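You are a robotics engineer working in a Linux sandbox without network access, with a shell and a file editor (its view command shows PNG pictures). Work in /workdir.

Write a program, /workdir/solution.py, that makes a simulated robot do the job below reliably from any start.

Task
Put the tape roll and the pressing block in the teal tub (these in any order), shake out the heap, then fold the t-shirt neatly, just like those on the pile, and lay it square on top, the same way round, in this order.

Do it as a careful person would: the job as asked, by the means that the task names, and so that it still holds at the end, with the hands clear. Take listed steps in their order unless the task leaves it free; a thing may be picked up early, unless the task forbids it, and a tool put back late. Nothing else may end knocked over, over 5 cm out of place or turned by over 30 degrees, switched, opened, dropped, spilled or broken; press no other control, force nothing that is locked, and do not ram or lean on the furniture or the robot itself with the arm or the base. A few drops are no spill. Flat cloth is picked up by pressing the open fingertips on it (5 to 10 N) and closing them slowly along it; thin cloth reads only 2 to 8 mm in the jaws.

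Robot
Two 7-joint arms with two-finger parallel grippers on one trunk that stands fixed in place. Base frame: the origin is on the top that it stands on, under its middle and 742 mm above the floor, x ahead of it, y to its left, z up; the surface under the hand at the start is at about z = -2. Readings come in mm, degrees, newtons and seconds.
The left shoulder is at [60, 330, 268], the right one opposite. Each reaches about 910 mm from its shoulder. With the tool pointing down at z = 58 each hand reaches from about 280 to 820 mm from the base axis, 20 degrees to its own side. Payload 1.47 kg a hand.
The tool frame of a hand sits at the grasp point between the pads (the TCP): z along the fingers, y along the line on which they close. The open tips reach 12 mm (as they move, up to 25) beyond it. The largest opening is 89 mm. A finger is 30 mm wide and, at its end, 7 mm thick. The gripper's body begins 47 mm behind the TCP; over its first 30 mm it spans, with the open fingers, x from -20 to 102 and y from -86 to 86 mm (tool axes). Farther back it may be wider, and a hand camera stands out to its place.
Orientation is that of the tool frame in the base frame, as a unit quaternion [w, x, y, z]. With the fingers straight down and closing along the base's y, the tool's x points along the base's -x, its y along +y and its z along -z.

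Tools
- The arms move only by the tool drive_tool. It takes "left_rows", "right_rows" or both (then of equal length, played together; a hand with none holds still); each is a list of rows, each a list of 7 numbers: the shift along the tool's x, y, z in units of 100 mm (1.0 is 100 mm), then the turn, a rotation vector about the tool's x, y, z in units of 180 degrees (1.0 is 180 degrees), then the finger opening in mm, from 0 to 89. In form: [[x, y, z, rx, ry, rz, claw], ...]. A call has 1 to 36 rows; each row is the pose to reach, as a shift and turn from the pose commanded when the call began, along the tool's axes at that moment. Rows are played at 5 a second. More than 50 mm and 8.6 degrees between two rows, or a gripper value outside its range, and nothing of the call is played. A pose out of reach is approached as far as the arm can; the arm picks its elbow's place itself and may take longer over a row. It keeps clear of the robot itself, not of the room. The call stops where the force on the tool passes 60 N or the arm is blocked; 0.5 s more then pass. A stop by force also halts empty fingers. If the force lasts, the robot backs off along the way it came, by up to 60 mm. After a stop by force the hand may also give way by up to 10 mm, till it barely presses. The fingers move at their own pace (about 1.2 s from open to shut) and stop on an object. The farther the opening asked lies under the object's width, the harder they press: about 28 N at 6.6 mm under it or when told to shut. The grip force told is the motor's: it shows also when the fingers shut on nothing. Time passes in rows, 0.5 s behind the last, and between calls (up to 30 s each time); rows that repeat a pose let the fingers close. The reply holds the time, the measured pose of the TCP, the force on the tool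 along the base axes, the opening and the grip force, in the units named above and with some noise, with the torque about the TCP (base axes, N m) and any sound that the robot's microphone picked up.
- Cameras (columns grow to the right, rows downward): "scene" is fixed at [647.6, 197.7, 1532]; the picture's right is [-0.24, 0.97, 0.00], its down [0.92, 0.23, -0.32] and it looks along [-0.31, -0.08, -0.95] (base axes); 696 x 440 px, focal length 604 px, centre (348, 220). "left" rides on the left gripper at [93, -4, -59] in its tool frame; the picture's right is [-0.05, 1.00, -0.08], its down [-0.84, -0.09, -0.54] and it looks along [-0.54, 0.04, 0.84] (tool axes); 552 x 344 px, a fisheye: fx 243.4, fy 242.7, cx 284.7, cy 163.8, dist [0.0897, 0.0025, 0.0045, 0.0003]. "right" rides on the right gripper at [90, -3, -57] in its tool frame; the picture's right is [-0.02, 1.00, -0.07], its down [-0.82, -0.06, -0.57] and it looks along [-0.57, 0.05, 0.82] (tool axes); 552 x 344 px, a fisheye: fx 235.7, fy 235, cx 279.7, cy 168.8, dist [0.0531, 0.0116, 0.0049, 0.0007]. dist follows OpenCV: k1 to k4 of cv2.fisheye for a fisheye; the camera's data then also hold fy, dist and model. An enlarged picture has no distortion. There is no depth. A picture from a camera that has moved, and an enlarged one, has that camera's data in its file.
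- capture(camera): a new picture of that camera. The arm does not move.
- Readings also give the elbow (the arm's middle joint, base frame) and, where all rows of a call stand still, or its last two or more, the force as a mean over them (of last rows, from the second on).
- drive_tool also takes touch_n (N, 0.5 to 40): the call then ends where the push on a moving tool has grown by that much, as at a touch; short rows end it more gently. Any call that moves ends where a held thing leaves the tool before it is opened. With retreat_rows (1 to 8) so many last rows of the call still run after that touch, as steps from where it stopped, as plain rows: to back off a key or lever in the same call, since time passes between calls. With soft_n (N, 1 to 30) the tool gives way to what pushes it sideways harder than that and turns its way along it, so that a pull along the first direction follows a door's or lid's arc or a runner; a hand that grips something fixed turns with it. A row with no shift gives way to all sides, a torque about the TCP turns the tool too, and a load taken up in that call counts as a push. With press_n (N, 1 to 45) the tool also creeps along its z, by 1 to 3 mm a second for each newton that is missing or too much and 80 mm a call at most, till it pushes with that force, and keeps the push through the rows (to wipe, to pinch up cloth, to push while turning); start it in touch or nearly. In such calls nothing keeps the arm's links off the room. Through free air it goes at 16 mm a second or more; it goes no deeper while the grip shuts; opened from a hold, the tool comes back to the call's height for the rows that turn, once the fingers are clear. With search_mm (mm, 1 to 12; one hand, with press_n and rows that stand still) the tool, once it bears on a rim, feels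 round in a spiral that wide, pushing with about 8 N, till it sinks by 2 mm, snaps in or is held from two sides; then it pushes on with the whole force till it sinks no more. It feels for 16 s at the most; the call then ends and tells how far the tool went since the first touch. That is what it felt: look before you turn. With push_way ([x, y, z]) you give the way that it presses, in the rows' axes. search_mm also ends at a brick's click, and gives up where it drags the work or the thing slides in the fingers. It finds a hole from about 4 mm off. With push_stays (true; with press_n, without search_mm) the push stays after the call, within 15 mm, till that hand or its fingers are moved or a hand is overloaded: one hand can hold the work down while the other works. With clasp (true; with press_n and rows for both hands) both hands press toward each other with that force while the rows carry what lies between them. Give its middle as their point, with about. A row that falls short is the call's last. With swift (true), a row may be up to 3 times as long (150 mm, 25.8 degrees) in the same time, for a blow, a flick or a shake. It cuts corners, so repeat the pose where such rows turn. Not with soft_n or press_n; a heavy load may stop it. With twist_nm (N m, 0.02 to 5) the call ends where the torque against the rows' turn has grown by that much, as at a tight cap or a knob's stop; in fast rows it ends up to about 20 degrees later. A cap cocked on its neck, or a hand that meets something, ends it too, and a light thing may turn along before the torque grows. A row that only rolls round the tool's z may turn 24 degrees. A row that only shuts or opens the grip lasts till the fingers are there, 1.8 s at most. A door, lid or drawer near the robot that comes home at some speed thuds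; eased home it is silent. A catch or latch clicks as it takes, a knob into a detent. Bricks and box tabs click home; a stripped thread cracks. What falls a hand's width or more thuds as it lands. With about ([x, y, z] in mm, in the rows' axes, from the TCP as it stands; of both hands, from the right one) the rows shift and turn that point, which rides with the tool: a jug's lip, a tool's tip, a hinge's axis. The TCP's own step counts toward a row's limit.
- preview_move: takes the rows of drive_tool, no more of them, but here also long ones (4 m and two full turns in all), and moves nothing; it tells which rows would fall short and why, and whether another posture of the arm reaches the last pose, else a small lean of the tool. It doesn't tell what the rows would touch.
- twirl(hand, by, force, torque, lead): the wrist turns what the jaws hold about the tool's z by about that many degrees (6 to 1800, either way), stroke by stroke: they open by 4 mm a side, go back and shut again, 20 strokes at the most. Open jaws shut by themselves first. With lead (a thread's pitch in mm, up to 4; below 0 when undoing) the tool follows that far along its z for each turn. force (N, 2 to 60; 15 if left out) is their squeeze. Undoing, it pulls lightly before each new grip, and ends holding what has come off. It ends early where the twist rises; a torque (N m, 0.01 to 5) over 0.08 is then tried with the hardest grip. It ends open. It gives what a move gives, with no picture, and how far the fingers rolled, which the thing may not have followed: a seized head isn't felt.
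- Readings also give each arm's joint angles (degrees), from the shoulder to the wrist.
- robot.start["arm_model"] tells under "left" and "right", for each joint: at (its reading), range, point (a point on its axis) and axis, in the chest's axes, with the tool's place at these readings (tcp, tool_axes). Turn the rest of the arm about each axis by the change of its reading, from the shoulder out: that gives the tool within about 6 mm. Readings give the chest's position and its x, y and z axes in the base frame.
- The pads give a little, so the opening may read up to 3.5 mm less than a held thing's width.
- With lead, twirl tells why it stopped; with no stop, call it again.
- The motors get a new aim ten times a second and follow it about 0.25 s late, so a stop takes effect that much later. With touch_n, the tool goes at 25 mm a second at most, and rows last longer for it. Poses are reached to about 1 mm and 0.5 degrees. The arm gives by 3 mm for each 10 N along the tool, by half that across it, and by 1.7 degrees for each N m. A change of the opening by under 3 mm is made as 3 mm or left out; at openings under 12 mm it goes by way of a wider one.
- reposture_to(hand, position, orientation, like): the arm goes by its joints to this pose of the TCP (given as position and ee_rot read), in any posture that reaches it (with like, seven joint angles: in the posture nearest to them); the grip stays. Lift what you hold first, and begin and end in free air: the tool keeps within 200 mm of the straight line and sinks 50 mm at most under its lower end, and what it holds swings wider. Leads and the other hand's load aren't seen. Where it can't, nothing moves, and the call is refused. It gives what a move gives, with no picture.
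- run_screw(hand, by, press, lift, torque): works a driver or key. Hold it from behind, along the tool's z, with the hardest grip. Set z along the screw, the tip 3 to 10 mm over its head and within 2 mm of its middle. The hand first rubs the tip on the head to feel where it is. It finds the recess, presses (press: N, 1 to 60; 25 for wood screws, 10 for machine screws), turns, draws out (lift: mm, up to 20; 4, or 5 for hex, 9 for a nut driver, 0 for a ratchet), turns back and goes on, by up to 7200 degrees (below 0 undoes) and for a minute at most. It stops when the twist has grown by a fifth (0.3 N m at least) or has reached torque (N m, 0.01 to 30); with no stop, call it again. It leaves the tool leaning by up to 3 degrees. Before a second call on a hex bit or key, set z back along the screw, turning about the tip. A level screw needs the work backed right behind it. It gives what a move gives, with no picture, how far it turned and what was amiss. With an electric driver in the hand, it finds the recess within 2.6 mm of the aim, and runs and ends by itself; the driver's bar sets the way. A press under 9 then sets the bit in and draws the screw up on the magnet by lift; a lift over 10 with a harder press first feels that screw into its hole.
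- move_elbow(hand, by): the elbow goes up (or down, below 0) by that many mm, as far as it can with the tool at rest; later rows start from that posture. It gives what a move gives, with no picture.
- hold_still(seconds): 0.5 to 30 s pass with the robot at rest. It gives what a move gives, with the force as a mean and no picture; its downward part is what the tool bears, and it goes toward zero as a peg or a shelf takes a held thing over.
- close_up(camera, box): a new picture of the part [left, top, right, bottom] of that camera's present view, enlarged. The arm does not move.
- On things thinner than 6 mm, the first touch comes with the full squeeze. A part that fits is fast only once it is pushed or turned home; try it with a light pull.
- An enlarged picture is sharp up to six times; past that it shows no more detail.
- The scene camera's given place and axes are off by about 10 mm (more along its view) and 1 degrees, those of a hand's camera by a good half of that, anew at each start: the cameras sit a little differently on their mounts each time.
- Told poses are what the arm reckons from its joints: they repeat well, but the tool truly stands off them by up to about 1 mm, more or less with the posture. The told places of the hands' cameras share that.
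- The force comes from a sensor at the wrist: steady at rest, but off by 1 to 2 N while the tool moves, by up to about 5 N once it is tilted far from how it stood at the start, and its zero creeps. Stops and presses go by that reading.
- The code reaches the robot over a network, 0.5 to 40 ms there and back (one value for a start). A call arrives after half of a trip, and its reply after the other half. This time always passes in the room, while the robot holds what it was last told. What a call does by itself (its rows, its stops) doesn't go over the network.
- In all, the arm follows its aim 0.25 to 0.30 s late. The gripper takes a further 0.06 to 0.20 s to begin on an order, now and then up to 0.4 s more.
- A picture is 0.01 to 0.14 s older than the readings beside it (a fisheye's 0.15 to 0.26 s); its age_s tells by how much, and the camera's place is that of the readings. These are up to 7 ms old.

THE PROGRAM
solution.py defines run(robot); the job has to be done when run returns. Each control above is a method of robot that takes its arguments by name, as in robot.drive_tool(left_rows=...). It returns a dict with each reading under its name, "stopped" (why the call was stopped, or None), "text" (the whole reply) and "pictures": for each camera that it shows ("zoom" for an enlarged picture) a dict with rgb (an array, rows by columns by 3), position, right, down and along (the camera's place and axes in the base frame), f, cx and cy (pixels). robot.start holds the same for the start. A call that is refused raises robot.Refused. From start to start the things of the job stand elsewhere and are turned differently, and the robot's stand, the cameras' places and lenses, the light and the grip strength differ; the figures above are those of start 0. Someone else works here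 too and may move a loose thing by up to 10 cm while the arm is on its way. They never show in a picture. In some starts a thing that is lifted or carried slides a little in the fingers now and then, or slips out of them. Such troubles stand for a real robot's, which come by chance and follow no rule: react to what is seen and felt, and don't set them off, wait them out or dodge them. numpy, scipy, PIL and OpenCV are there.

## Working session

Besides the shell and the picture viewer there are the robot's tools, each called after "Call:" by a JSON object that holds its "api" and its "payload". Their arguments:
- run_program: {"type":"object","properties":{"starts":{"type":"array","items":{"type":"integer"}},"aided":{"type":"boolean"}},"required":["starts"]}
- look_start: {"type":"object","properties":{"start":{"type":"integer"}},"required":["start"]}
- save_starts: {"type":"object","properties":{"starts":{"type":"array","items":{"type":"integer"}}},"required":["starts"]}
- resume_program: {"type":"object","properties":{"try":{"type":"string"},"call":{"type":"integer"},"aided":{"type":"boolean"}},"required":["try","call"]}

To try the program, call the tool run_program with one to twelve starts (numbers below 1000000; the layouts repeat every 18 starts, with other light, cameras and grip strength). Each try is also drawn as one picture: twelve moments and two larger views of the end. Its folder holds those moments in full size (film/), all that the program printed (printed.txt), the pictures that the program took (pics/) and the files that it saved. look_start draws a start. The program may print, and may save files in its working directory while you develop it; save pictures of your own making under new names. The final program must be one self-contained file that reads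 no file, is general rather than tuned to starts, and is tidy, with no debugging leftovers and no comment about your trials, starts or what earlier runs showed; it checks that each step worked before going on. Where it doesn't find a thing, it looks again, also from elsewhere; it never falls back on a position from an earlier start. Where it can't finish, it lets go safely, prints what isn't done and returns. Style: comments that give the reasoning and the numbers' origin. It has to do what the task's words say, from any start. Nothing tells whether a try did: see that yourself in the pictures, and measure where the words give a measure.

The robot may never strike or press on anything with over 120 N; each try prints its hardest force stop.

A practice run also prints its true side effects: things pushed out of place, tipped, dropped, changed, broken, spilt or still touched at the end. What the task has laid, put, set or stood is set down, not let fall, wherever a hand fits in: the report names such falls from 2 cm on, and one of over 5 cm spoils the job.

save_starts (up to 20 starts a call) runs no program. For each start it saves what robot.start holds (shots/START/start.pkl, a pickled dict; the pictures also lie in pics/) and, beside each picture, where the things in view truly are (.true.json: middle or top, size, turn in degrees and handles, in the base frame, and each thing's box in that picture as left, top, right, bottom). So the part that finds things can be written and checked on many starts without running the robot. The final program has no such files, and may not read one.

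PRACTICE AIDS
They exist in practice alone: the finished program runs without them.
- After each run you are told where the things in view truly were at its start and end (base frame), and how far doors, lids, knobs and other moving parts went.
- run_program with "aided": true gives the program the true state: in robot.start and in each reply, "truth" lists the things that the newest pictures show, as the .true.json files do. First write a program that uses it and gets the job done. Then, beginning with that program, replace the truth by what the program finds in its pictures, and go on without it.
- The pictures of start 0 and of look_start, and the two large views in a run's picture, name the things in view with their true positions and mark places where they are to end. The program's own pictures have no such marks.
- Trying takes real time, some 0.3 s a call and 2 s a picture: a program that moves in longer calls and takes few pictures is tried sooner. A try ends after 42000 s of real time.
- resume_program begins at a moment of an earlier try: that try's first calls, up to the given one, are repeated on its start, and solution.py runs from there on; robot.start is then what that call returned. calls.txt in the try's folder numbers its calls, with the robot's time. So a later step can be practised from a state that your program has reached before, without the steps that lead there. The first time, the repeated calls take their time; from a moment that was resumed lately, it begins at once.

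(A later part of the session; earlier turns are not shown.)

```bash
cd /workdir/dev; ls; wc -l p*.py; ls ../runs | tail -15
```

```text
brd.py
brief.sh
build.sh
col.py
col2.py
cross.py
crs.py
devlog.py
drag.py
e1.py
e10.py
e11.py
e12.py
e2.py
e3.py
e4.py
e5.py
e6.py
e7.py
e8.py
e9.py
ed.py
edge.py
edges.json
geo.py
kin.py
lay.py
layouts.pkl
lib0.py
mk.sh
mks.py
mock.py
off.py
old
p0_head.py
p1_motion.py
p2_view.py
p3_things.py
p4_bench.py
p5_tub.py
p6_cloth.py
p7_open.py
p8_fold.py
p9_run.py
pert.sh
rel.py
stk.py
sw.py
t_cal.py
t_close.py
t_cont.py
t_edge.py
t_first.py
t_first2.py
t_mock.py
t_obj.py
t_place.py
v14.py
v20.py
    58 p0_head.py
   374 p1_motion.py
   149 p2_view.py
   213 p3_things.py
   139 p4_bench.py
   198 p5_tub.py
   370 p6_cloth.py
   225 p7_open.py
   214 p8_fold.py
    46 p9_run.py
  1986 total
021_start96
021_start98
021_start99
022_start100
022_start103
022_start107
022_start108
022_start109
022_start113
022_start114
022_start115
022_start119
022_start76
022_start82
022_start98
```

```bash
cd /workdir/dev; cat p8_fold.py
```

```text
# ---------------------------------------------------------------- folding and stacking

# A fold's path as (way across, height), in radii: flatter than a half circle, so it doesn't pull.
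ARC = ((0.6, 0.45), (0.0, 0.8), (-0.6, 0.5), (-1.0, 0.0))
ABREAST = 138.0                 # two hands side by side need about this distance
SPLAYS = (0, 10, 20)            # see Handler.splay
SHOULDER = Pleat(40, 8, 3)      # deep enough to catch the turned-in side too
PACKET = Pleat(50, 18, 5.8)     # both halves read 6 mm or more, the upper one alone about 5
STACKED = Pleat(40, 30, base=PILE_HEIGHT)
SHOULDER_END = LENGTH - 7       # the strip's length beside the collar
SPREADING = 6.0                 # a strip grows wider when it is doubled
FOLDED = 20.0                   # the thickness of each shirt on the pile
NEAT_MM, STICKING_MM = 25.0, 15.0       # the task's measures
NECK_MM = NEAT_MM + 5                   # a gaping shoulder seam makes the neck look farther off than it is
PLAIN_COLLAR = 0.28                     # see find_collar


class Folder:
    """Folds the sides onto the back and the collar onto the hem, and stacks the packet."""

    def __init__(self, bench, handler):
        self.bench, self.mover, self.handler = bench, bench.mover, handler

    def fold_side(self, cloth, frame, sign, heights):
        """Turn in one side, by the hem corner and the sleeve, and let go of them at these heights."""
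        line = (self.bench.pile.size[1] - SPREADING) / 2
        outward, own = sign * frame.axes[1], frame.to_own(cloth.points) * [1, sign]
        sleeve, choices = own[own[:, 0] > 240], []
        # If tub, pile or post is too near the cloth's edge, a pinch farther in or up does as well.
        for inward, (up, low), hand in product(range(0, 90, 12), ((22, 0), (22, 15), (37, 0), (52, 0)), HANDS):
            corner = frame.to_base([up, np.median(cloth.extent(frame, 1, sign, [up - 8, up, up + 8])) - sign * low])
            reach = sleeve[:, 1].max() - 3 - inward
            middle = np.median(sleeve[np.abs(sleeve[:, 1] - reach + EDGE.bite / 2) < 5, 0])
            spots = {hand: (corner, outward), OTHER[hand]: (frame.to_base([middle, sign * reach]), outward)}
            choices.append((inward + 4 * (low + up - 22), spots))

        def route(held):
            waypoints = [{} for _ in ARC]
            for hand, (along, out) in zip(held, frame.to_own(list(held.values())) * [1, sign]):
                for waypoint, (across, up) in zip(waypoints, ARC):
                    waypoint[hand] = (frame.to_base([along, sign * (line + across * (out - line))]),
                                      max(15 + up * (out - line), heights[int(along > 200)]), 0)
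            return waypoints

        self.handler.carry(*self.handler.pinch(choices, EDGE, route), step=25)
        self.handler.release(-outward, EDGE.bite, rise=12)

    def fold_sides(self, frame):
        """Make a strip as wide as the pile; returns its frame."""
        before = Cloth(self.bench, self.bench.overview())
        self.fold_side(before, frame, 1, (15, 24))
        cloth = Cloth(self.bench, self.bench.overview())
        frame, _ = cloth.squared(frame, cloth.side(frame, -1, 40, 210) - before.side(frame, -1, 40, 210))
        edge = cloth.extent(frame, 1, 1, [40, 200, 360])
        note('STAGE first', edge)  #dev
        if np.abs(edge - self.bench.pile.size[1] / 2).max() > 1.5 * NEAT_MM:
            raise Trouble("the first side has not folded in")
        # The second sleeve is let go higher, or the fingers would drag the shirt by the first.
        self.fold_side(cloth, frame, -1, (17, 36))
        return frame

    def see_strip(self, frame):
        """The strip's cloth, frame and width."""
        cloth = Cloth(self.bench, self.bench.overview(), 8)
        left, right = (cloth.side(frame, sign, 30, 330) for sign in (1, -1))
        frame, length = cloth.squared(frame, (left + right) / 2)
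        widths = (left - right)[0] + (left - right)[1] * np.array([30, 330])
        note('STAGE strip', frame.origin, frame.angle, length, widths, left[2], right[2])  #dev
        if max(*np.abs(widths - self.bench.pile.size[1]), left[2], right[2]) > 1.5 * NEAT_MM:
            raise Trouble("the sides have not folded to a strip")
        return cloth, frame, widths.mean()

    def fold_across(self, frame):
        """Take the shoulders over to the hem; returns the packet's heading."""
        cloth, frame, width = self.see_strip(frame)
        places = np.array([1, -1]) * (width / 2 - 17)
        overhang = self.bench.table.to_own(frame.to_base([[LENGTH, place] for place in places]))[:, 0].max()
        if overhang > 8:    # shoulders that droop over the table's edge can't be pinched
            self.handler.slide(frame, Frame(frame.to_base([-overhang - 15, 0]), frame.angle),
                               [[(LENGTH - overhang - 30, place) for place in places]])
            cloth, frame, _ = self.see_strip(frame)
        ends = cloth.extent(frame, 0, 1, places)
        rucked = max(SHOULDER_END - ends.mean(), 0) if overhang > 8 else 0
        note('ends', ends, overhang, rucked)  #dev
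        line = (ends.mean() + rucked) / 2
        radii = ends + rucked - SHOULDER.bite - line

        def path(strip, points):
            return [{h: (strip.to_base([line + across * radius, place]), max(20 + up * radius, 28), 0)
                     for h, place, radius in zip(HANDS, places, radii)} for across, up in points]

        # First the strip is drawn away from the robot, where two hands have room side by side.
        ahead = Frame(frame.to_base([np.clip(230 - frame.origin[0], 0, 200), 0]), frame.angle)
        spots = {h: (frame.to_base(spot), frame.axes[0]) for h, spot in zip(HANDS, zip(ends, places))}
        way = self.handler.pinch([(0, spots)], SHOULDER, lambda held: path(ahead, [(1.1, 0.1), *ARC]), SPLAYS)
        self.handler.carry(*way[:3], step=25)
        lower = self.see_lower_half(ahead)
        self.handler.carry(*path(lower, ARC[2:]), step=25)
        self.handler.release(-lower.axes[0], 34, rise=5)    # a higher sweep leaves the collar standing
        return lower.angle

    def see_lower_half(self, expected):
        """The strip's frame as seen from the top of the fold; it lags and swerves when it is drawn."""
        self.mover.go(PAUSE)
        cloth = Cloth(self.bench, [self.bench.look(h) for h in HANDS], 6)
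        frame, _ = cloth.squared(expected, np.mean([cloth.side(expected, sign, 35, 135) for sign in (1, -1)], axis=0))
        note('lower', expected.to_own(frame.origin), frame.angle - expected.angle, frame.origin)  #dev
        if np.linalg.norm(frame.origin - expected.origin) > 60:
            raise Trouble("the strip has not come along")
        return frame

    def see_packet(self, angle):
        """The packet, with its first axis from the collar to the fold (about at this angle), and its flaws."""
        bench, views = self.bench, self.bench.overview()
        cloth = Cloth(bench, views, 15)
        box = box_round(cloth.points, 0)
        frame = Frame(box.origin, angle + wrap(box.angle - angle, 90))
        left, right = (cloth.side(frame, sign, -70, 70) for sign in (1, -1))
        frame, length = cloth.squared(frame, (left + right) / 2)
        packet = Box(frame.to_base([length / 2, 0]), frame.angle, (length, (left - right)[0]), 0)
        size = np.ptp(packet.to_own(cloth.points), axis=0)
        neck, plain = find_collar(views, packet, bench.level + FOLDED)
        note('STAGE packet', frame.origin, frame.angle, size, packet.distance(cloth.points).max(), neck, round(plain, 2) * 100, packet.size[::-1])  #dev
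        # A fifth of each measure is kept in hand, for the pictures' error and for the stacking.
        return packet, faults({
            "its size differs from the pile's": np.abs(size - bench.pile.size).max() > 0.8 * NEAT_MM,
            "something sticks out": packet.distance(cloth.points).max() > STICKING_MM,
            "the collar does not lie flat": plain < PLAIN_COLLAR,
            "the collar is off the middle": abs(neck[1]) > NECK_MM})

    def carrying(self, packet):
        """The pinch that lifts the packet by its open end and lays it on the pile, fold first."""
        pile, (length, width) = self.bench.pile, packet.size
        place = max(width / 2 - 22, ABREAST / 2)
        corners = [(packet.to_base([-length / 2, sign * place]), -packet.axes[0]) for sign in (1, -1)]
        choices = [(0, dict(zip(HANDS, pair))) for pair in (corners, corners[::-1])
                   if unit(pair[0][0] - pair[1][0])[1] > -0.65]

        def route(held):
            own = {h: packet.to_own(xy) for h, xy in held.items()}
            hanging = length / 2 - np.mean([along for along, _ in own.values()])
            lift = [{h: (packet.to_base(own[h] + [hanging * ahead, 0]), height, 0) for h in HANDS}
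                    for ahead, height in ((0.25, 0.6 * hanging), (0.7, hanging + PILE_HEIGHT + 45))]
            return lift + [{h: (pile.to_base(own[h] + [hanging * ahead, 0]),
                                PILE_HEIGHT + 17 + hanging * up, wrap(pile.angle - packet.angle)) for h in HANDS}
                           for ahead, up in ((1.05, 1.2), (1.05, 1), (0.65, 0.8), (0.32, 0.5), (0.1, 0.2), (0, 0))]

        return choices, PACKET, route, SPLAYS

    def handy_place(self, packet):
        """Where the packet is best picked up: two arms side by side can't turn it by any angle."""
        ahead = min(360, self.bench.table.origin[0] - 150) - packet.origin[0]
        turns = np.linspace(0, wrap(self.bench.pile.angle - packet.angle), 6)
        places = [(50 + abs(turn) / 5, Box(packet.origin + [ahead, 0], packet.angle + turn, packet.size, 0))
                  for turn in turns]
        best = (np.inf, packet)
        for cost, place in [(0, packet), *places]:
            plan = cost < best[0] and self.handler.plan(*self.carrying(place))
            if plan and plan[0] + cost < best[0]:
                best = (plan[0] + cost, place)
        return best[1]

    def stack(self, packet):
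        pile = self.bench.see_pile()
        for _ in range(3):
            place = self.handy_place(packet)
            if place is packet:
                break
            note('plan swivel', place.angle - packet.angle, place.origin - packet.origin)  #dev
            skew = 60 * np.clip((place.angle + packet.angle) / 80, -1, 1)      # keeps the hands side by side
            self.handler.slide(packet, place, [[(along, ABREAST / 2), (-along, -ABREAST / 2)]
                                               for along in (skew, 60, -60)])
            packet, _ = self.see_packet(place.angle)
            if self.handler.plan(*self.carrying(packet)):
                break
        way = self.handler.pinch(*self.carrying(packet))
        self.handler.carry(*way[:3], step=25)
        self.handler.carry(*way[3:], step=20)
        self.handler.release(-pile.axes[0], 22, rise=8)

    def thickness(self, views):
        """How much has been added to the pile, over its middle."""
        top = self.bench.level + PILE_HEIGHT
        return relief(views, grid(self.bench.pile, (-60, 60), (-55, 55), 1.0), top + np.arange(-10, 70, 2.0)) - top

    def stack_flaws(self):
        """What is wrong with the shirt on the pile."""
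        bench, pile = self.bench, self.bench.pile
        views, top = bench.look_at_pile(), bench.level + PILE_HEIGHT
        plane = grid(pile, (-180, 180), (-170, 170), 2)
        parts = blobs(opened(redness(views, plane, top + 0.6 * FOLDED) > CLOTH_RED, 1))
        beyond, thickness = pile.distance(plane[parts[0]]).max(), self.thickness(views)
        neck, plain = find_collar(views, pile, top + FOLDED)
        note('STAGE stacked', beyond, neck, round(plain, 2) * 100, np.isfinite(thickness).mean() * 100, np.nanpercentile(thickness, [50, 90]))  #dev
        return faults({
            "it is not on the pile": (thickness < FOLDED / 3).mean() > 0.5,
            "it is lumpy": (thickness > FOLDED + NEAT_MM).mean() > 0.2,
            "it reaches over the pile's edge": beyond > 0.9 * NEAT_MM,
            "the collar does not lie flat": plain < PLAIN_COLLAR,
            "the collar is not over the others": np.abs(neck + [pile.size[0] / 2 - 5, 0]).max() > NECK_MM})

    def take_back(self):
        """If the shirt lies on the pile, pinch its upper layers and lift it off."""
        bench, pile = self.bench, self.bench.pile
        if Cloth.seen(bench, bench.overview()) is None \
                and (self.thickness(bench.look_at_pile()) < FOLDED / 3).mean() < 0.3:
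            choices = [(0, {"left": (pile.origin + STACKED.bite / 2 * way, way)}) for way in pile.axes]
            self.handler.carry(*self.handler.pinch(choices, STACKED, lambda held: [{"left": (held["left"], 400, 0)}]))


def faults(tests):
    return "; ".join(what for what, failed in tests.items() if failed)
```

```bash
cd /workdir/dev; cat p9_run.py; cat off.py; cat v20.py; cat devlog.py; cat build.sh
```

```text
# ---------------------------------------------------------------- the job

ROUNDS = 4


def do_shirt(bench):
    """Shake out, fold and stack, and begin again as long as the result isn't neat."""
    handler = Handler(bench)
    opener, folder = Opener(bench, handler), Folder(bench, handler)
    for left in reversed(range(ROUNDS)):
        frame = opener.open_out()
        # With no time for another round, a packet with flaws is better stacked than undone.
        last = not left or bench.mover.reading["time"] > PATIENCE - 550
        try:
            packet, flaws = folder.see_packet(folder.fold_across(folder.fold_sides(frame)))
            if last or not flaws:
                folder.stack(packet)
                flaws = folder.stack_flaws()
        except MISHAPS as trouble:
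            flaws = str(trouble)
            opener.put_down()
        if not flaws:
            return
        note('TROUBLE', flaws)  #dev
        if last:
            raise Trouble(flaws)
        print("Folding the shirt again:", flaws)
        folder.take_back()
        opener.put_down()


def run(robot):
    bench = Bench(robot)
    undone = ["tape roll and block into the tub", "shirt shaken out, folded neatly and stacked"]
    try:
        bench.get_ready()
        Stower(bench).stow_both()
        undone.pop(0)
        do_shirt(bench)
        print("Done.")
    except MISHAPS as trouble:
        print(f"Not done: {'; '.join(undone)} ({trouble})")
    try:
        bench.mover.travel(bench.lookouts()[0])
    except Trouble as trouble:
        print("The hands could not be drawn back:", trouble)
import pickle,glob,os,time,sys
from geo import tile
for _f in sorted(glob.glob('/workdir/dev/p[0-9]_*.py')): exec(compile(open(_f).read(),_f,'exec'))
def note(*a): pass
def snap(*a): pass
def load(run):
    D=pickle.load(open(glob.glob(f'/workdir/runs/{run}/log.pkl')[0],'rb'))
    for p in D['pics']: p['pic']['rgb']=cv2.imdecode(p['pic']['rgb'],1)
    return D
def top(v,z=0,x0=50,x1=650,y0=-500,y1=500,res=2.):
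    X,Y=np.meshgrid(np.arange(x1,x0,-res),np.arange(y1,y0,-res),indexing='ij')
    return np.nan_to_num(v.sample(v.rgb,np.stack([X,Y,X*0+z],-1))).astype(np.uint8)
f=lambda v,d=0:str(np.round(v,d).tolist() if d else np.round(v).astype(int).tolist()).replace(' ','')
def fake_bench(D,k):
    L=pickle.load(open('/workdir/dev/layouts.pkl','rb')); k%=18
    b=Bench.__new__(Bench); b.mover=type('M',(),{})(); b.set_table(Frame(L[k][0],L[k][1])); T=L[k][2]; b.level=-3
    t=T['teal tub']; b.tub=Box(t['top'],wrap(t['yaw']+90,180),np.array(t['size'][::-1])+10,41)
    t=T['folded orange t-shirt']; c=np.array(t['corners']); b.pile=Box(t['centre'],{1:79,5:-73,10:-15}.get(k,heading(c[2]-c[3])-90),(222,192),46)
    return b
def vw(b,p): return View(p['pic']).balance(at_height(grid(b.table,(-600,-10),(-450,450),8),b.level))
def draw(im,pts,col,x1=650,y1=500,res=2.,closed=False):
    P=np.stack([(y1-np.asarray(pts)[...,1])/res,(x1-np.asarray(pts)[...,0])/res],-1).round().astype(np.int32); cv2.polylines(im,[P],closed,col,1)
import re
def notes(run,key): return [l for l in open(f'/workdir/runs/{run}/log.txt') if l.startswith('*') and key in l]
def nums(l): return [float(x) for x in re.findall(r'-?\d+\.?\d*',l)]
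def pic_at(D,n): return [p for p in D['pics'] if p['n']<=n][-1]
def label(im,t):
    im=np.ascontiguousarray(im); cv2.putText(im,str(t),(3,13),0,0.45,(255,255,0),1); return im
def both(D,n,z=0,x0=60,x1=620,y0=-270,y1=270,res=2.):
    P=[p for p in D['pics'] if p['n']<=n][-2:]; a,b=[top(View(p['pic']),z,x0,x1,y0,y1,res) for p in P]
    return np.where((a.sum(-1)>0)[...,None],a,b)
def mounts(run):
    v=np.array(nums(notes(run,'calib')[0])[-12:]).reshape(2,6)*[4,4,5,.01,.01,.01]; return dict(zip(HANDS,v))
def heat(h,lo,hi):
    im=cv2.applyColorMap(np.clip((np.nan_to_num(h)-lo)/(hi-lo)*255,0,255).astype(np.uint8),cv2.COLORMAP_JET)[...,::-1].copy(); im[np.isnan(h)]=0; return im
def real_bench(run):
    b=Bench.__new__(Bench); b.mover=type('M',(),{})(); e=nums(notes(run,' edge ')[0]); b.set_table(Frame(e[1:3],e[3])); b.level=nums(notes(run,'level')[0])[1]
    t=nums([l for l in notes(run,' tub [')][-1]); b.tub=Box(t[1:3],t[3],t[4:6],41); p=nums(notes(run,' pile [')[0]); b.pile=Box(p[1:3],p[3],p[4:6],46); b.mounts=mounts(run)
    b.board=Box(b.pile.origin,b.pile.angle,b.pile.size+[60,46],0)
    return b
def views_at(b,D,n):
    P=[p for p in D['pics'] if p['n']<=n][-2:]; wood=at_height(grid(b.table,(-600,-10),(-450,450),8),b.level); out=[]
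    for p in P:
        first=[q for q in D['pics'] if q['cam']==p['cam'] and q['pic']['rgb'].shape==p['pic']['rgb'].shape][0]
        wide=[q for q in D['pics'] if q['cam']==p['cam']][0]; w0=at_height(grid(Frame([620,0],0),(-600,-10),(-450,450),8),0)
        out.append(View(p['pic']).correct(b.mounts[p['cam']]).balance(wood,View(first['pic']).balance(wood).wood,View(wide['pic']).balance(w0).contrast))
    return out,P[-1]['things'].get('orange t-shirt')
def stage(run,k,D=None,i=0):
    st=notes(run,'STAGE'); L=[l for l in st if 'True False' in l][-1:] if k=='flat' else notes(run,'STAGE '+k)
    if len(L)<=i: return None
    D=D or load(run); b=real_bench(run); V,t=views_at(b,D,int(nums(L[i])[0])); return b,V,t,nums(L[i])
def runs_of(pat): return [os.path.basename(r) for r in sorted(glob.glob(f'/workdir/runs/{pat}_start*')) if os.path.exists(r+'/log.pkl')]
def sheet(ims,n,fn='/tmp/a.png'):
    ims=list(ims); ims+=[ims[0]*0]*(-len(ims)%n); cv2.imwrite(fn,np.vstack([np.hstack(ims[i:i+n]) for i in range(0,len(ims),n)])[...,::-1])
def shot(v,plane,z): return np.ascontiguousarray(np.nan_to_num(v.sample(v.rgb,at_height(plane,z))).astype(np.uint8))
def tub_bench(run):
    b=Bench.__new__(Bench); b.mover=type('M',(),{})(); e=nums(notes(run,' edge ')[0]); b.set_table(Frame(e[1:3],e[3])); b.level=nums(notes(run,'level')[0])[1]; b.mounts=mounts(run)
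    t=notes(run,' tub [')
    if t: t=nums(t[0]); b.tub=Box(t[1:3],t[3],t[4:6],41)
    return b
from off import *
R=[]
for run in runs_of(sys.argv[1]):
    D=load(run); L=notes(run,'STAGE')
    for i,l in enumerate(L):
        if 'STAGE packet' not in l or (i+1<len(L) and 'STAGE packet' in L[i+1]): continue
        n=nums(l); a=shot(View([p for p in D['pics'] if p['n']<=n[0]][-2]['pic']),grid(Frame(n[1:3],n[3]),(-45,255),(-135,135),1.25)[::-1,::-1],20); b=a*0
        if i+1<len(L) and 'stacked' in L[i+1]:
            k=nums(L[i+1])[0]; p=nums([l for l in notes(run,' pile [') if nums(l)[0]<k][-1]); b=shot(View(pic_at(D,k)['pic']).correct(mounts(run)['left']),grid(Frame(p[1:3],p[3]),(-150,150),(-135,135),1.25)[::-1,::-1],55)
            cv2.rectangle(b,(108-74,120-88),(108+74,120+88),(255,255,255),1)
        R.append(label(np.hstack([a,b]),run[9:]))
sheet(R,3)
# ---- development only: records calls and notes
import time as _time, pickle as _pickle, sys as _sys
class Rec:
    def __init__(s, robot):
        s._r=robot; s.start=robot.start; s.Refused=robot.Refused; s.t0=_time.time(); s.calls=[]; s.truth=robot.start.get('truth'); s.f=open('log.txt','w'); s.n=0; s.now=robot.start['time']; s.pics=[]
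        s.things={t['name']:t for t in reversed(s.truth or [])}
        global REC; REC=s
    def __getattr__(s, name):
        def call(**kw):
            f=_sys._getframe(1); st=[]
            while f and len(st)<3:
                if f.f_code.co_name not in ('go','<dictcomp>','<listcomp>','<genexpr>'): st.append(f.f_code.co_name)
                f=f.f_back
            if _time.time()-s.t0>LIMIT: raise RuntimeError('dev time cap')
            r=getattr(s._r,name)(**kw); s.n+=1
            if r.get('truth'): s.truth=r['truth']; s.things.update({t['name']:t for t in reversed(s.truth)})
            for c,p in r.get('pictures',{}).items():
                s.pics.append(dict(n=s.n,cam=kw.get('camera'),where=st,things=dict(s.things),pic={**p,'rgb':cv2.imencode('.png',np.ascontiguousarray(p['rgb']))[1]}))
            s.calls.append((name,st,kw,{k:v for k,v in r.items() if k!='pictures'}))
            if 'left_position' in r:
                s.now=r['time']; i=lambda v:','.join(str(int(round(x))) for x in v)
                ex=[l for l in r['text'].split('\n') if not l.startswith(('time','left','right','chest','stopped'))]
                t=s.things.get('orange t-shirt')
                s.f.write(f"  #{s.n} {r['time']:.1f}|{_time.time()-s.t0:.0f} {'<'.join(st[:2])} "+' '.join(f"{h[0]}[{i(r[h+'_position'])}]F{i(r[h+'_contact_force'])} w{r[h+'_gripper_width']}" for h in HANDS)+f" {(r.get('stopped') or '')[:110]} {ex or ''}"+(f" T {' '.join(i(c) for c in t.get('own_corners',[]))} n{i(t.get('neck',[]))} o{t.get('lies_open')} h{t['top_z']:.0f}" if t else '')+"\n"); s.f.flush()
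            return r
        return call
    def done(s):
        _pickle.dump(dict(calls=s.calls,pics=s.pics,start=s.start),open('log.pkl','wb')); s.f.close()
REC=None
def note(*a):
    t=' '.join(str(np.round(x,1).tolist()) if isinstance(x,(np.ndarray,float,np.floating)) else str(x) for x in a)
    if REC: REC.f.write(f"* #{REC.n} {t}\n"); REC.f.flush()
    else: print(t)
def snap(name,im):
    if REC: cv2.imwrite(f"dbg_{REC.n:03d}_{name}.png",np.ascontiguousarray(im[...,::-1]) if im.ndim==3 else im)
_run=run
def run(robot):
    r=Rec(robot)
    try: _run(r)
    except Exception:
        import traceback; note('CRASH',traceback.format_exc()); print(traceback.format_exc()[-90:])
    finally: r.done()
#!/bin/sh
cd /workdir/dev; cat p[0-9]_*.py $1 devlog.py > ../solution.py; python3 -m py_compile ../solution.py
```

```bash
cd /workdir/dev; cat p6_cloth.py
```

```text
# ---------------------------------------------------------------- handling cloth
#
# A spot is a point on the cloth's edge and the way that leads outward from there.
# A waypoint maps each holding hand to (xy, height over the table, turn since the pinch).

PINCH_N = 7.0       # the middle of the advised 5 to 10 N
TAUT_N = 1.5        # pulls the shirt straight, but not out of a weak grip


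class Pleat(NamedTuple):
    """How to pinch an edge."""

    bite: float         # so much cloth goes into the jaws
    thickness: int      # how high the cloth may stand there
    least: float = 1.0  # the opening that shows that all its layers are caught
    base: float = 0.0   # the height of what it lies on

    def held(self, spot):
        return spot[0] - self.bite * spot[1]

    def sinking(self):
        """The still leg in which a hand comes to press: it sinks by a good 3 mm a row."""
        return {"rows": 2 + self.thickness // 3}


EDGE = Pleat(26, 4)     # a pleat that small springs flat again
TAIL = Pleat(32, 6)
HEAP = Pleat(42, 21)
STROKE = Pleat(10, 18)  # for fingers that only press


class Handler:
    """Pinches, lifts, stretches, shakes and releases cloth."""

    def __init__(self, bench):
        self.bench, self.mover = bench, bench.mover
        self.yaw = {}       # of each hand that holds cloth, as it was at the pinch
        self.bite = 0.0     # how much cloth the last pinch took in
        self.splay = 0      # hands that hold close together lean apart by so many degrees

    def legs(self, waypoints, **more):
        legs = [dict(more) for _ in waypoints]
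        for leg, waypoint in zip(legs, waypoints):
            for hand, (xy, height, turn) in waypoint.items():
                tilt = self.splay * unit(waypoint.get(OTHER[hand], [xy])[0] - xy)
                goal = leg[hand] = self.bench.over(hand, xy, height, self.yaw[hand] + turn, tilt=tilt)
                # At the end of the wrist's range, the cloth takes a slight twist.
                goal[3] += np.clip(self.mover.nearest_yaw(hand, goal, goal[3]) - goal[3], -25, 25)
        return legs

    def carry(self, *waypoints, step=ROW_MM):
        self.mover.go(*self.legs(waypoints, step=step))
        self.check_grip()

    def check_grip(self):
        if min(self.mover.width(h) for h in self.yaw) < 1:
            raise Trouble("there is no cloth in the jaws")

    def grips(self, hand, held, outward):
        """The ways to close the jaws on a point, as (cost, yaw); across the cloth's edge is best."""
        lean, found = self.bench.over(hand, held, 0)[4:6], []
        for off in range(-540, 541, 10):
            yaw = heading(outward) + 90 + off
            strain = max(abs(lean @ towards(yaw + 90)) - 3, 0)     # see astride
            if self.mover.nearest_yaw(hand, held, yaw) == yaw and strain < 6:
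                found.append((abs(wrap(off, 180)) ** 2 / 10 + 0.05 * abs(yaw - SIDE[hand] * 250) + 20 * strain, yaw))
        return sorted(found)[:18]

    def plan(self, choices, pleat, route, splays):
        """Choose spots and grips from which the route can be driven.

        Returns their cost, where the hands start, their legs to over the cloth, the
        spots and the yaws; or None.
        """
        bench, mover, objections = self.bench, self.mover, []
        holding, options = dict(self.yaw), []
        gl = []  #dev
        for extra, spots in choices:
            # An outer finger that stands on the pile's board would drag it along.
            for edge, outward in spots.values():
                finger = Frame(edge, heading(outward)).to_base([[17, 15], [17, 0], [17, -15]])
                extra += 150 * (bench.board.distance(finger).min() < 2)
            for grips in product(*(self.grips(h, pleat.held(spots[h]), spots[h][1]) for h in spots)):
                costs, yaws = zip(*grips)
                options += [(extra + sum(costs) + splay, spots, dict(zip(spots, yaws)), splay) for splay in splays]
        empty = [] if holding else HANDS        # while one hand holds, the other is near already
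        options.sort(key=lambda option: option[0])
        for cost, spots, yaws, self.splay in options:
            if cost > options[0][0] + 250 or len(objections) > 120:
                break
            self.yaw = {**holding, **yaws}
            held = {h: pleat.held(spots[h]) for h in spots}
            above, down = (self.astride(spots, pleat, height) for height in (CLEAR, 5))
            idle = {h: bench.aside(h)[h] for h in empty if h not in spots}
            if mover.glance([{**idle, **down}]):
                gl.append('G1 '+mover.glance([{**idle, **down}]))  #dev
                continue
            shut = {h: bench.over(h, held[h], pleat.base + pleat.thickness + 5, grip=0) for h in spots}
            after = [{**idle, **down}, shut, *self.legs(route(held))]
            if mover.glance(after):
                gl.append('G2 '+mover.glance(after))  #dev
                continue
            objections.append(mover.objection(after, {**idle, **above}, margin=2.0))
            if len(objections) < 12: note('option', round(cost), [round(y) for y in yaws.values()], self.splay, objections[-1])  #dev
            start = {h: mover.home(h, self.yaw.get(h, SIDE[h] * 250)) for h in empty}
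            for way in [] if objections[-1] else ways(above):
                if not mover.objection([idle, *way, down], start, margin=2.0):
                    note('plan', round(cost), {h: round(y) for h, y in yaws.items()}, self.splay or '')  #dev
                    self.yaw = holding
                    return cost, start, [idle, *way], spots, yaws
        self.yaw = holding
        note('NOWAY', *{o.split(' at ')[0]: o for o in (gl + objections)[::-1] if o}.values())  #dev
        return None

    def astride(self, spots, pleat, height):
        """The leg to over these spots, with the inner fingers where the jaws are to meet.

        Both tips have to meet the table, so the hands don't lean along their jaws.
        """
        opening, height, leg = pleat.bite + 10, pleat.base + pleat.thickness + height, {}
        for hand, spot in spots.items():
            jaws = along_jaws(self.yaw[hand], spot[1])
            middle = pleat.held(spot) + opening / 2 * jaws
            lean = self.bench.over(hand, middle, height)[4:6]
            leg[hand] = self.bench.over(hand, middle, height, self.yaw[hand], opening, -(lean @ jaws) * jaws)
        return leg

    def approach(self, choices, pleat, route, splays=(0,)):
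        """Take the postures for the best of these (cost, {hand: spot}); returns it and the legs to there."""
        plan = self.plan(choices, pleat, route, splays)
        if plan is None:
            raise Trouble("the arms have no room to take the cloth there")
        _, start, legs, spots, yaws = plan
        self.yaw.update(yaws)
        if start:
            self.mover.go_home(start)
        for hand, state in start.items():
            self.mover.take_posture(hand, state)
        return spots, legs

    def slide(self, frame, goal, pairs):
        """Press on one of these pairs of places in a frame, and push the cloth until that frame is at goal.

        Cloth holds better on cloth than on the table, so all layers move as one.
        """
        mover, shift, turn = self.mover, goal.origin - frame.origin, wrap(goal.angle - frame.angle)
        steps = [Frame(frame.origin + share * shift, frame.angle + share * turn) for share in (1 / 3, 2 / 3, 1)]

        def route(held):
            return [{h: (step.to_base(frame.to_own(xy)), STROKE.thickness + 5, step.angle - frame.angle)
                     for h, xy in held.items()} for step in steps]

        choices = [(10 * rank, {h: (frame.to_base(place), frame.axes[0]) for h, place in zip(HANDS, pair)})
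                   for rank, pair in enumerate(pairs)]
        spots, legs = self.approach(choices, STROKE, route)
        mover.go(*legs, self.astride(spots, STROKE, 5))
        mover.go(STROKE.sinking(), *self.legs(route({h: mover.tips(h) for h in HANDS}), step=10), press_n=PINCH_N)
        self.yaw = {}
        mover.go({**{h: self.bench.over(h, mover.tips(h), CLEAR) for h in HANDS}, "step": 25})

    def pinch(self, choices, pleat, route=lambda held: [], splays=(0,)):
        """Pinch at the best of these choices; returns the route's waypoints from there.

        The inner finger stays put, so that it doesn't drag the whole shirt along.
        A hand that gets too little tries again farther in.
        """
        mover, held = self.mover, {}
        spots, legs = self.approach(choices, pleat, route, splays)
        for _ in range(3):
            mover.go(*legs, self.astride(spots, pleat, 5))
            legs, shut = [{**{h: mover.state[h].copy() for h in spots}, "rows": 4, "ease": True}], {}
            for hand, spot in spots.items():
                state, held[hand] = mover.state[hand], pleat.held(spot)
                half = tool_rotation(state).apply([0, state[6] / 2, 0])
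                tcp = state[:3] - half * np.sign(half[:2] @ along_jaws(state[3], spot[1]))
                shut[hand] = to(tcp[:2], tcp[2], grip=0)
            mover.drive([pleat.sinking(), {**shut, "rows": 5, "ease": True}], press_n=PINCH_N)
            self.bite = pleat.bite
            note('pinch', {h: mover.width(h) for h in spots})  #dev
            spots = {h: spot for h, spot in spots.items() if mover.width(h) < pleat.least}
            if not spots:
                return route(held)
            legs[0] = {key: value for key, value in legs[0].items() if key in spots or key not in HANDS}
            pleat = pleat._replace(bite=pleat.bite + 8, least=max(pleat.least - 0.7, 1))
        raise Trouble("the pinch missed the cloth")

    def release(self, outward, sweep=0.0, rise=3.0):
        """Open toward the cloth's free edge; a sweep that way unrolls the pleat.

        The jaws loosen before the hand moves, as they may be late, and then open wider
        than their bite, or the pleat would wedge between them and come along.  A finger
        that rises as it sweeps lets a roll turn, where a level one would push it along.
        """
        mover, hands, self.yaw = self.mover, list(self.yaw), {}
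        for share, leaning in product((1.0, 0.8, 0.55, 0.0), (False, True)):     # less of it where there is no room
            legs = [{h: to(grip=mover.width(h) + 12) for h in hands},
                    {"rows": round(self.bite / 13)}, {"step": 12}, {"step": 12}, {"step": 25}]
            for hand in hands:
                state, tips, opening = mover.state[hand], mover.tips(hand), mover.width(hand) + self.bite
                jaws = along_jaws(state[3], outward)
                for leg, (stroke, up) in zip(legs[1:], ((0, 0), (0.3, 0.8 * rise), (1, rise), (1, 50))):
                    shift = self.bite / 2 * jaws + stroke * sweep * outward
                    there = tips + np.r_[unit(shift) * min(np.linalg.norm(shift), share * (self.bite / 2 + sweep)), up]
                    tilt = state[4:6] - mover.lean_at(hand, tips if leaning else there)
                    goal = leg[hand] = mover.tips_to(hand, there, there[2], None, opening, tilt)
                    goal[2] -= opening / 2 * min(np.radians(goal[4:6] @ jaws), 0)       # a lean dips the inner finger
                    goal[3] = mover.nearest_yaw(hand, goal, state[3])
            if not mover.objection(legs):
                break
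        if share < 1: note('plan share', int(share * 10))  #dev
        if self.bite >= 50 and SPY:  #dev
            for part in (legs[:2], legs[2:4], legs[4:]): mover.go(*part); [self.bench.look(h) for h in HANDS]  #dev
            return  #dev
        mover.go(*legs)

    def span(self):
        return float(np.linalg.norm(self.mover.tips("left") - self.mover.tips("right")))

    def stretch(self):
        """Pull the hands apart until the cloth between them is taut; returns their distance."""
        mover = self.mover
        apart = unit(mover.tips("left") - mover.tips("right")) * (530 - self.span()) / 2
        ends = {h: mover.tips(h) + SIDE[h] * apart for h in HANDS}
        leg = {**{h: mover.tips_to(h, end, end[2]) for h, end in ends.items()}, "step": 5}
        slack = mover.force("right") - mover.force("left")
        for _ in range(4):      # so light a touch may be the sensor's error; a real pull lasts
            touched = mover.go(leg, touch_n=TAUT_N)
            note('stretch', self.span(), (mover.force("right") - mover.force("left") - slack) @ unit(apart))  #dev
            if not touched or (mover.force("right") - mover.force("left") - slack) @ unit(apart) > TAUT_N:
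                break
        self.check_grip()
        return self.span()

    def shake(self):
        """Jerk the holding hands down and up, with some slack between them."""
        top = {h: self.mover.state[h].copy() for h in self.yaw}
        middle = np.mean([state[:2] for state in top.values()], axis=0)
        for state in top.values():
            state[:2] += 8 * unit(middle - state[:2])
        low = {h: to(state[:2] + 25 * unit(middle - state[:2]), state[2] - 100) for h, state in top.items()}
        self.mover.go(low, top, low, top, PAUSE, swift=True)


def along_jaws(yaw, outward):
    """The line on which the jaws close, pointing outward."""
    return towards(heading(outward) + wrap(yaw + 90 - heading(outward), 180))


def abreast(frame, ahead, height, span, turn=0.0):
    """The waypoint with the hands side by side, across a frame's first axis."""
    return {h: (frame.to_base([ahead, SIDE[h] * span / 2]), height, turn) for h in HANDS}


# ---------------------------------------------------------------- seeing the shirt
#
# The shirt's own frame has its origin in the middle of the hem and points to the collar.

# Hem corner, armpit, the sleeve's two corners, shoulder and collar, measured on the flat shirt.
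HALF_SHIRT = np.array([[0, 156], [253, 156], [250, 195], [325, 243], [390, 135], [415, 68], [430, 53]], float)
HEM, LENGTH = 2 * HALF_SHIRT[0, 1], HALF_SHIRT[-1, 0]
DIAGONAL = 470.0        # only a hem corner and the opposite sleeve are held farther apart than this
COLLAR_RADII = (44, 54)     # of the front collar's arch, which lies narrower or wider


def shirt_outline():
    half = np.vstack([np.linspace(a, b, 7) for a, b in zip(HALF_SHIRT, HALF_SHIRT[1:])])
    return np.vstack([half, half[::-1] * [1, -1]])


def find_collar(views, packet, z):
    """The middle of the neck in a packet's frame, and how plainly the front collar shows round it.

    The grain is the way that the picture's edges run, as a complex number of
    twice their angle.  Rib and seams of a collar that lies flat follow an arch at
    its top and on both flanks (0.5 and more); doubled back, they run straight (0.2).
    """
    plane, grain = grid(packet, (-130, 0), (-110, 110), 1.0), 0
    for view in views:
        grey = view.sample(view.log[..., 0], at_height(plane, z))
        along, across = (ndimage.gaussian_filter(grey, 1.2, order) for order in ((1, 0), (0, 1)))
        edges = np.nan_to_num(along + 1j * across) ** 2
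        grain = grain + ndimage.gaussian_filter(edges, 2.5) / (ndimage.gaussian_filter(abs(edges), 2.5) + 0.008 ** 2)
    offsets, parts = np.add.outer(np.arange(-70, 71), 1j * np.arange(-70, 71)), []
    for radius, middle in product(COLLAR_RADII, (-52, 0, 52)):
        sector = (abs(abs(offsets) - radius) < 12) & (abs(np.angle(offsets, deg=True) - middle) < 16)
        arch = sector * np.exp(2j * np.angle(offsets)) / sector.sum() / len(views)
        parts.append(cv2.filter2D(grain.real, -1, arch.real) + cv2.filter2D(grain.imag, -1, arch.imag))
    score = np.maximum(np.min(parts[:3], 0), np.min(parts[3:], 0))[:60, 70:-70]
    places = plane[:60, 70:-70]
    return packet.to_own(places[np.unravel_index(score.argmax(), score.shape)]), score.max()


class Cloth:
    """The loose shirt as seen from above: the points that it covers, and its outline."""

    def __init__(self, bench, views, height=4):
        parts = blobs(bench.cloth(views, height), 400)
        if not parts:
            raise Trouble("the shirt is not to be seen")
        whole = closed(parts[0], 2)
        self.points, self.outline = bench.plane[whole], border(whole, bench.plane)
        # The white print leaves holes of some 3000 square mm in the red.
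        self.shows_print = (whole & ~parts[0]).sum() * 4 > 1000
        note('cloth', len(self.points) * 4, (whole & ~parts[0]).sum() * 4)  #dev

    @classmethod
    def seen(cls, bench, views):
        """The shirt, or None if less shows than half of the smallest heap."""
        return cls(bench, views) if blobs(bench.cloth(views), 2500) else None

    def corner(self, scores):
        """The spot at the point with the best score."""
        tip = self.points[np.argmax(scores)]
        return tip, unit(tip - self.points[np.linalg.norm(self.points - tip, axis=1) < 40].mean(0))

    def hem(self):
        """A straight edge of the hem's length between two square corners: its frame and length."""
        line, best = self.outline[::2], (-np.inf, None)
        twice, gaps = np.vstack([line, line]), np.linalg.norm(line[:, None] - line, axis=2)
        back, ahead = np.roll(line, 14, 0) - line, np.roll(line, -14, 0) - line      # about 60 mm
        sharp = np.linalg.norm(back + ahead, axis=1) / np.linalg.norm(back - ahead, axis=1)
        corners = (sharp > 0.5) & (sharp == ndimage.maximum_filter1d(sharp, 15, mode="wrap"))
        for a, b in np.argwhere((np.abs(gaps - HEM) < 0.13 * HEM) & corners & corners[:, None]):
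            edge = twice[a:b + len(line) * (b < a) + 1]
            frame = Frame((line[a] + line[b]) / 2, heading(line[b] - line[a]) + 90)
            if frame.to_own(self.points.mean(0))[0] < 0:
                frame = Frame(frame.origin, frame.angle + 180)
            bend = np.abs(frame.to_own(edge)[:, 0]).max()
            square = min(unit(back[a]) @ frame.axes[0], unit(ahead[b]) @ frame.axes[0])
            score = 100 * square - bend - abs(gaps[a, b] - HEM) / 2
            if bend < 22 and square > 0.75 and score > best[0]:
                best = (score, (frame, gaps[a, b]))
        return best[1]

    def extent(self, frame, axis, sign, places):
        """How far the cloth reaches along one of a frame's axes, at these places on the other."""
        own = frame.to_own(self.points)
        return np.array([sign * np.max(sign * own[np.abs(own[:, 1 - axis] - place) < 4, axis], initial=-999)
                         for place in places])

    def side(self, frame, sign, first, last):
        """The line of one long side: its place at the hem, its slope and how ragged it is."""
        places = np.linspace(first, last, 15)
        reach = self.extent(frame, 1, sign, places)
        slope, start = np.polyfit(places, reach, 1)
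        return np.array([start, slope, np.abs(start + slope * places - reach).max()])

    def squared(self, frame, middle):
        """The frame moved onto a middle line (as side gives it) and to the hem; and the length."""
        frame = Frame(frame.to_base([0, middle[0]]), frame.angle + np.degrees(np.arctan(middle[1])))
        across = np.arange(-70, 71, 7)
        hem = np.median(self.extent(frame, 0, -1, across))
        return Frame(frame.to_base([hem, 0]), frame.angle), self.extent(frame, 0, 1, across).max() - hem

    def spread(self):
        """The shirt's frame if its body lies flat and whole, else None."""
        hem = self.hem()
        if hem is None:
            return None
        left, right = (self.side(hem[0], sign, 50, 200) for sign in (1, -1))
        frame, length = self.squared(hem[0], (left + right) / 2)
        widths = (left - right)[0] + (left - right)[1] * np.array([50, 200])
        shoulders = length - self.extent(frame, 0, 1, [-125, -85, 85, 125])
        note('spread', frame.origin, frame.angle, length, widths, left[2], right[2], shoulders)  #dev
        if np.abs(widths - HEM).max() < 28 and max(left[2], right[2]) < 14 \
                and abs(length - LENGTH) < 45 and shoulders.max() < 70:
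            return frame
        return None
```

```bash
cd /workdir/dev; python3 v20.py 022; for r in ../runs/022_*; do echo $r; grep -E "STAGE (packet|stacked)|TROUBLE" $r/log.txt | head -12; done
```

```text
../runs/022_start100
* #218 STAGE packet [232.8, -58.2] -11.0 [217.0, 186.2] 10.2 [-102.0, 24.0] 50.0 [182.7, 206.8]
* #245 STAGE stacked 11.9 [-91.0, 13.0] 65.0 99.9 [24.0, 40.0]
../runs/022_start103
* #191 STAGE packet [234.1, -5.3] 2.4 [213.3, 193.1] 5.2 [-110.0, 2.0] 54.0 [185.3, 207.3]
* #218 STAGE stacked 7.5 [-90.0, -17.0] 53.0 98.0 [30.0, 40.0]
../runs/022_start107
* #238 STAGE packet [229.0, -9.3] -18.5 [219.4, 196.4] 7.6 [-95.0, -9.0] 65.0 [184.7, 211.8]
* #265 STAGE stacked 42.0 [-120.0, -26.0] 49.0 97.4 [30.0, 36.0]
* #265 TROUBLE it reaches over the pile's edge
* #423 STAGE packet [226.8, -9.2] -14.5 [214.9, 186.8] 8.7 [-95.0, 10.0] 52.0 [181.2, 206.1]
* #450 STAGE stacked 9.1 [-101.0, 2.0] 57.0 99.9 [24.0, 34.0]
../runs/022_start108
* #292 STAGE packet [235.3, -35.4] -10.7 [214.0, 194.4] 10.5 [-88.0, -7.0] 48.0 [189.6, 203.5]
* #319 STAGE stacked 6.1 [-72.0, -6.0] 48.0 100.0 [26.0, 34.0]
* #319 TROUBLE the collar is not over the others
* #491 STAGE packet [243.9, -17.5] -13.3 [209.1, 176.6] 12.2 [-89.0, 14.0] 25.0 [170.3, 196.9]
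* #491 TROUBLE the collar does not lie flat
../runs/022_start109
* #219 STAGE packet [236.7, -11.4] -14.8 [206.6, 195.5] 3.7 [-126.0, 20.0] 24.0 [190.4, 202.9]
* #219 TROUBLE the collar does not lie flat
* #273 TROUBLE back wall too close at [array([317.,  65., 110., 260.]), array([ 306., -415.,  183., -260.])]
* #415 STAGE packet [229.3, -5.3] -16.0 [210.1, 189.0] 3.1 [-85.0, -6.0] 52.0 [183.8, 207.7]
* #434 STAGE packet [257.2, -38.4] 2.4 [208.4, 188.4] 4.3 [-85.0, -9.0] 47.0 [182.5, 204.1]
* #454 STAGE stacked 18.5 [-71.0, 7.0] 33.0 98.8 [22.0, 30.0]
* #454 TROUBLE the collar is not over the others
../runs/022_start113
* #209 STAGE packet [231.1, -30.6] -19.2 [210.5, 191.8] 9.6 [-103.0, 17.0] 44.0 [187.8, 201.0]
* #239 STAGE stacked 8.5 [-102.0, -8.0] 68.0 100.0 [30.0, 40.0]
../runs/022_start114
* #209 STAGE packet [236.6, -6.0] -15.0 [205.9, 189.8] 5.3 [-93.0, 10.0] 40.0 [180.5, 200.8]
* #236 STAGE stacked 2.0 [-92.0, -3.0] 58.0 99.8 [22.0, 36.0]
../runs/022_start115
* #236 STAGE packet [242.7, -28.1] -5.0 [204.0, 179.4] 4.1 [-107.0, 12.0] 37.0 [176.1, 199.9]
* #263 STAGE stacked 1.0 [-106.0, -0.0] 68.0 100.0 [26.0, 28.0]
../runs/022_start119
* #249 STAGE packet [223.1, -35.1] -14.8 [212.1, 185.9] 6.8 [-114.0, -7.0] 49.0 [182.0, 205.2]
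* #278 STAGE stacked 45.0 [-128.0, 4.0] 54.0 96.9 [36.0, 42.0]
* #278 TROUBLE it reaches over the pile's edge
* #442 STAGE packet [232.1, -39.9] -16.9 [213.0, 177.3] 9.7 [-101.0, 7.0] 52.0 [174.1, 203.3]
* #469 STAGE stacked 4.0 [-75.0, -9.0] 52.0 100.0 [24.0, 32.0]
../runs/022_start76
* #239 STAGE packet [235.6, -18.4] -16.8 [208.4, 197.8] 3.6 [-97.0, 8.0] 52.0 [192.7, 204.8]
* #266 STAGE stacked 18.0 [-83.0, -5.0] 50.0 95.8 [24.0, 34.0]
../runs/022_start82
* #225 STAGE packet [229.6, -42.1] -10.8 [209.8, 181.6] 6.5 [-89.0, 13.0] 59.0 [174.2, 203.3]
* #254 STAGE stacked 1.7 [-83.0, 7.0] 56.0 99.1 [26.0, 36.0]
../runs/022_start98
* #212 STAGE packet [237.7, -12.1] -14.8 [207.6, 184.2] 6.5 [-80.0, -1.0] 28.0 [179.3, 201.1]
* #239 STAGE stacked 48.6 [-122.0, 19.0] 16.0 80.8 [28.0, 34.0]
* #239 TROUBLE it reaches over the pile's edge; the collar does not lie flat
* #404 STAGE packet [227.4, 1.4] -17.4 [212.9, 188.1] 4.3 [-90.0, -9.0] 59.0 [181.2, 210.4]
* #431 STAGE stacked 46.4 [-120.0, 22.0] 18.0 85.1 [24.0, 30.0]
* #431 TROUBLE it reaches over the pile's edge; the collar does not lie flat
* #477 TROUBLE the shirt is not to be seen
* #494 TROUBLE the shirt is not to be seen
* #511 TROUBLE the shirt is not to be seen
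* #528 TROUBLE the shirt is not to be seen
* #545 TROUBLE the shirt is not to be seen
* #562 TROUBLE the shirt is not to be seen
```

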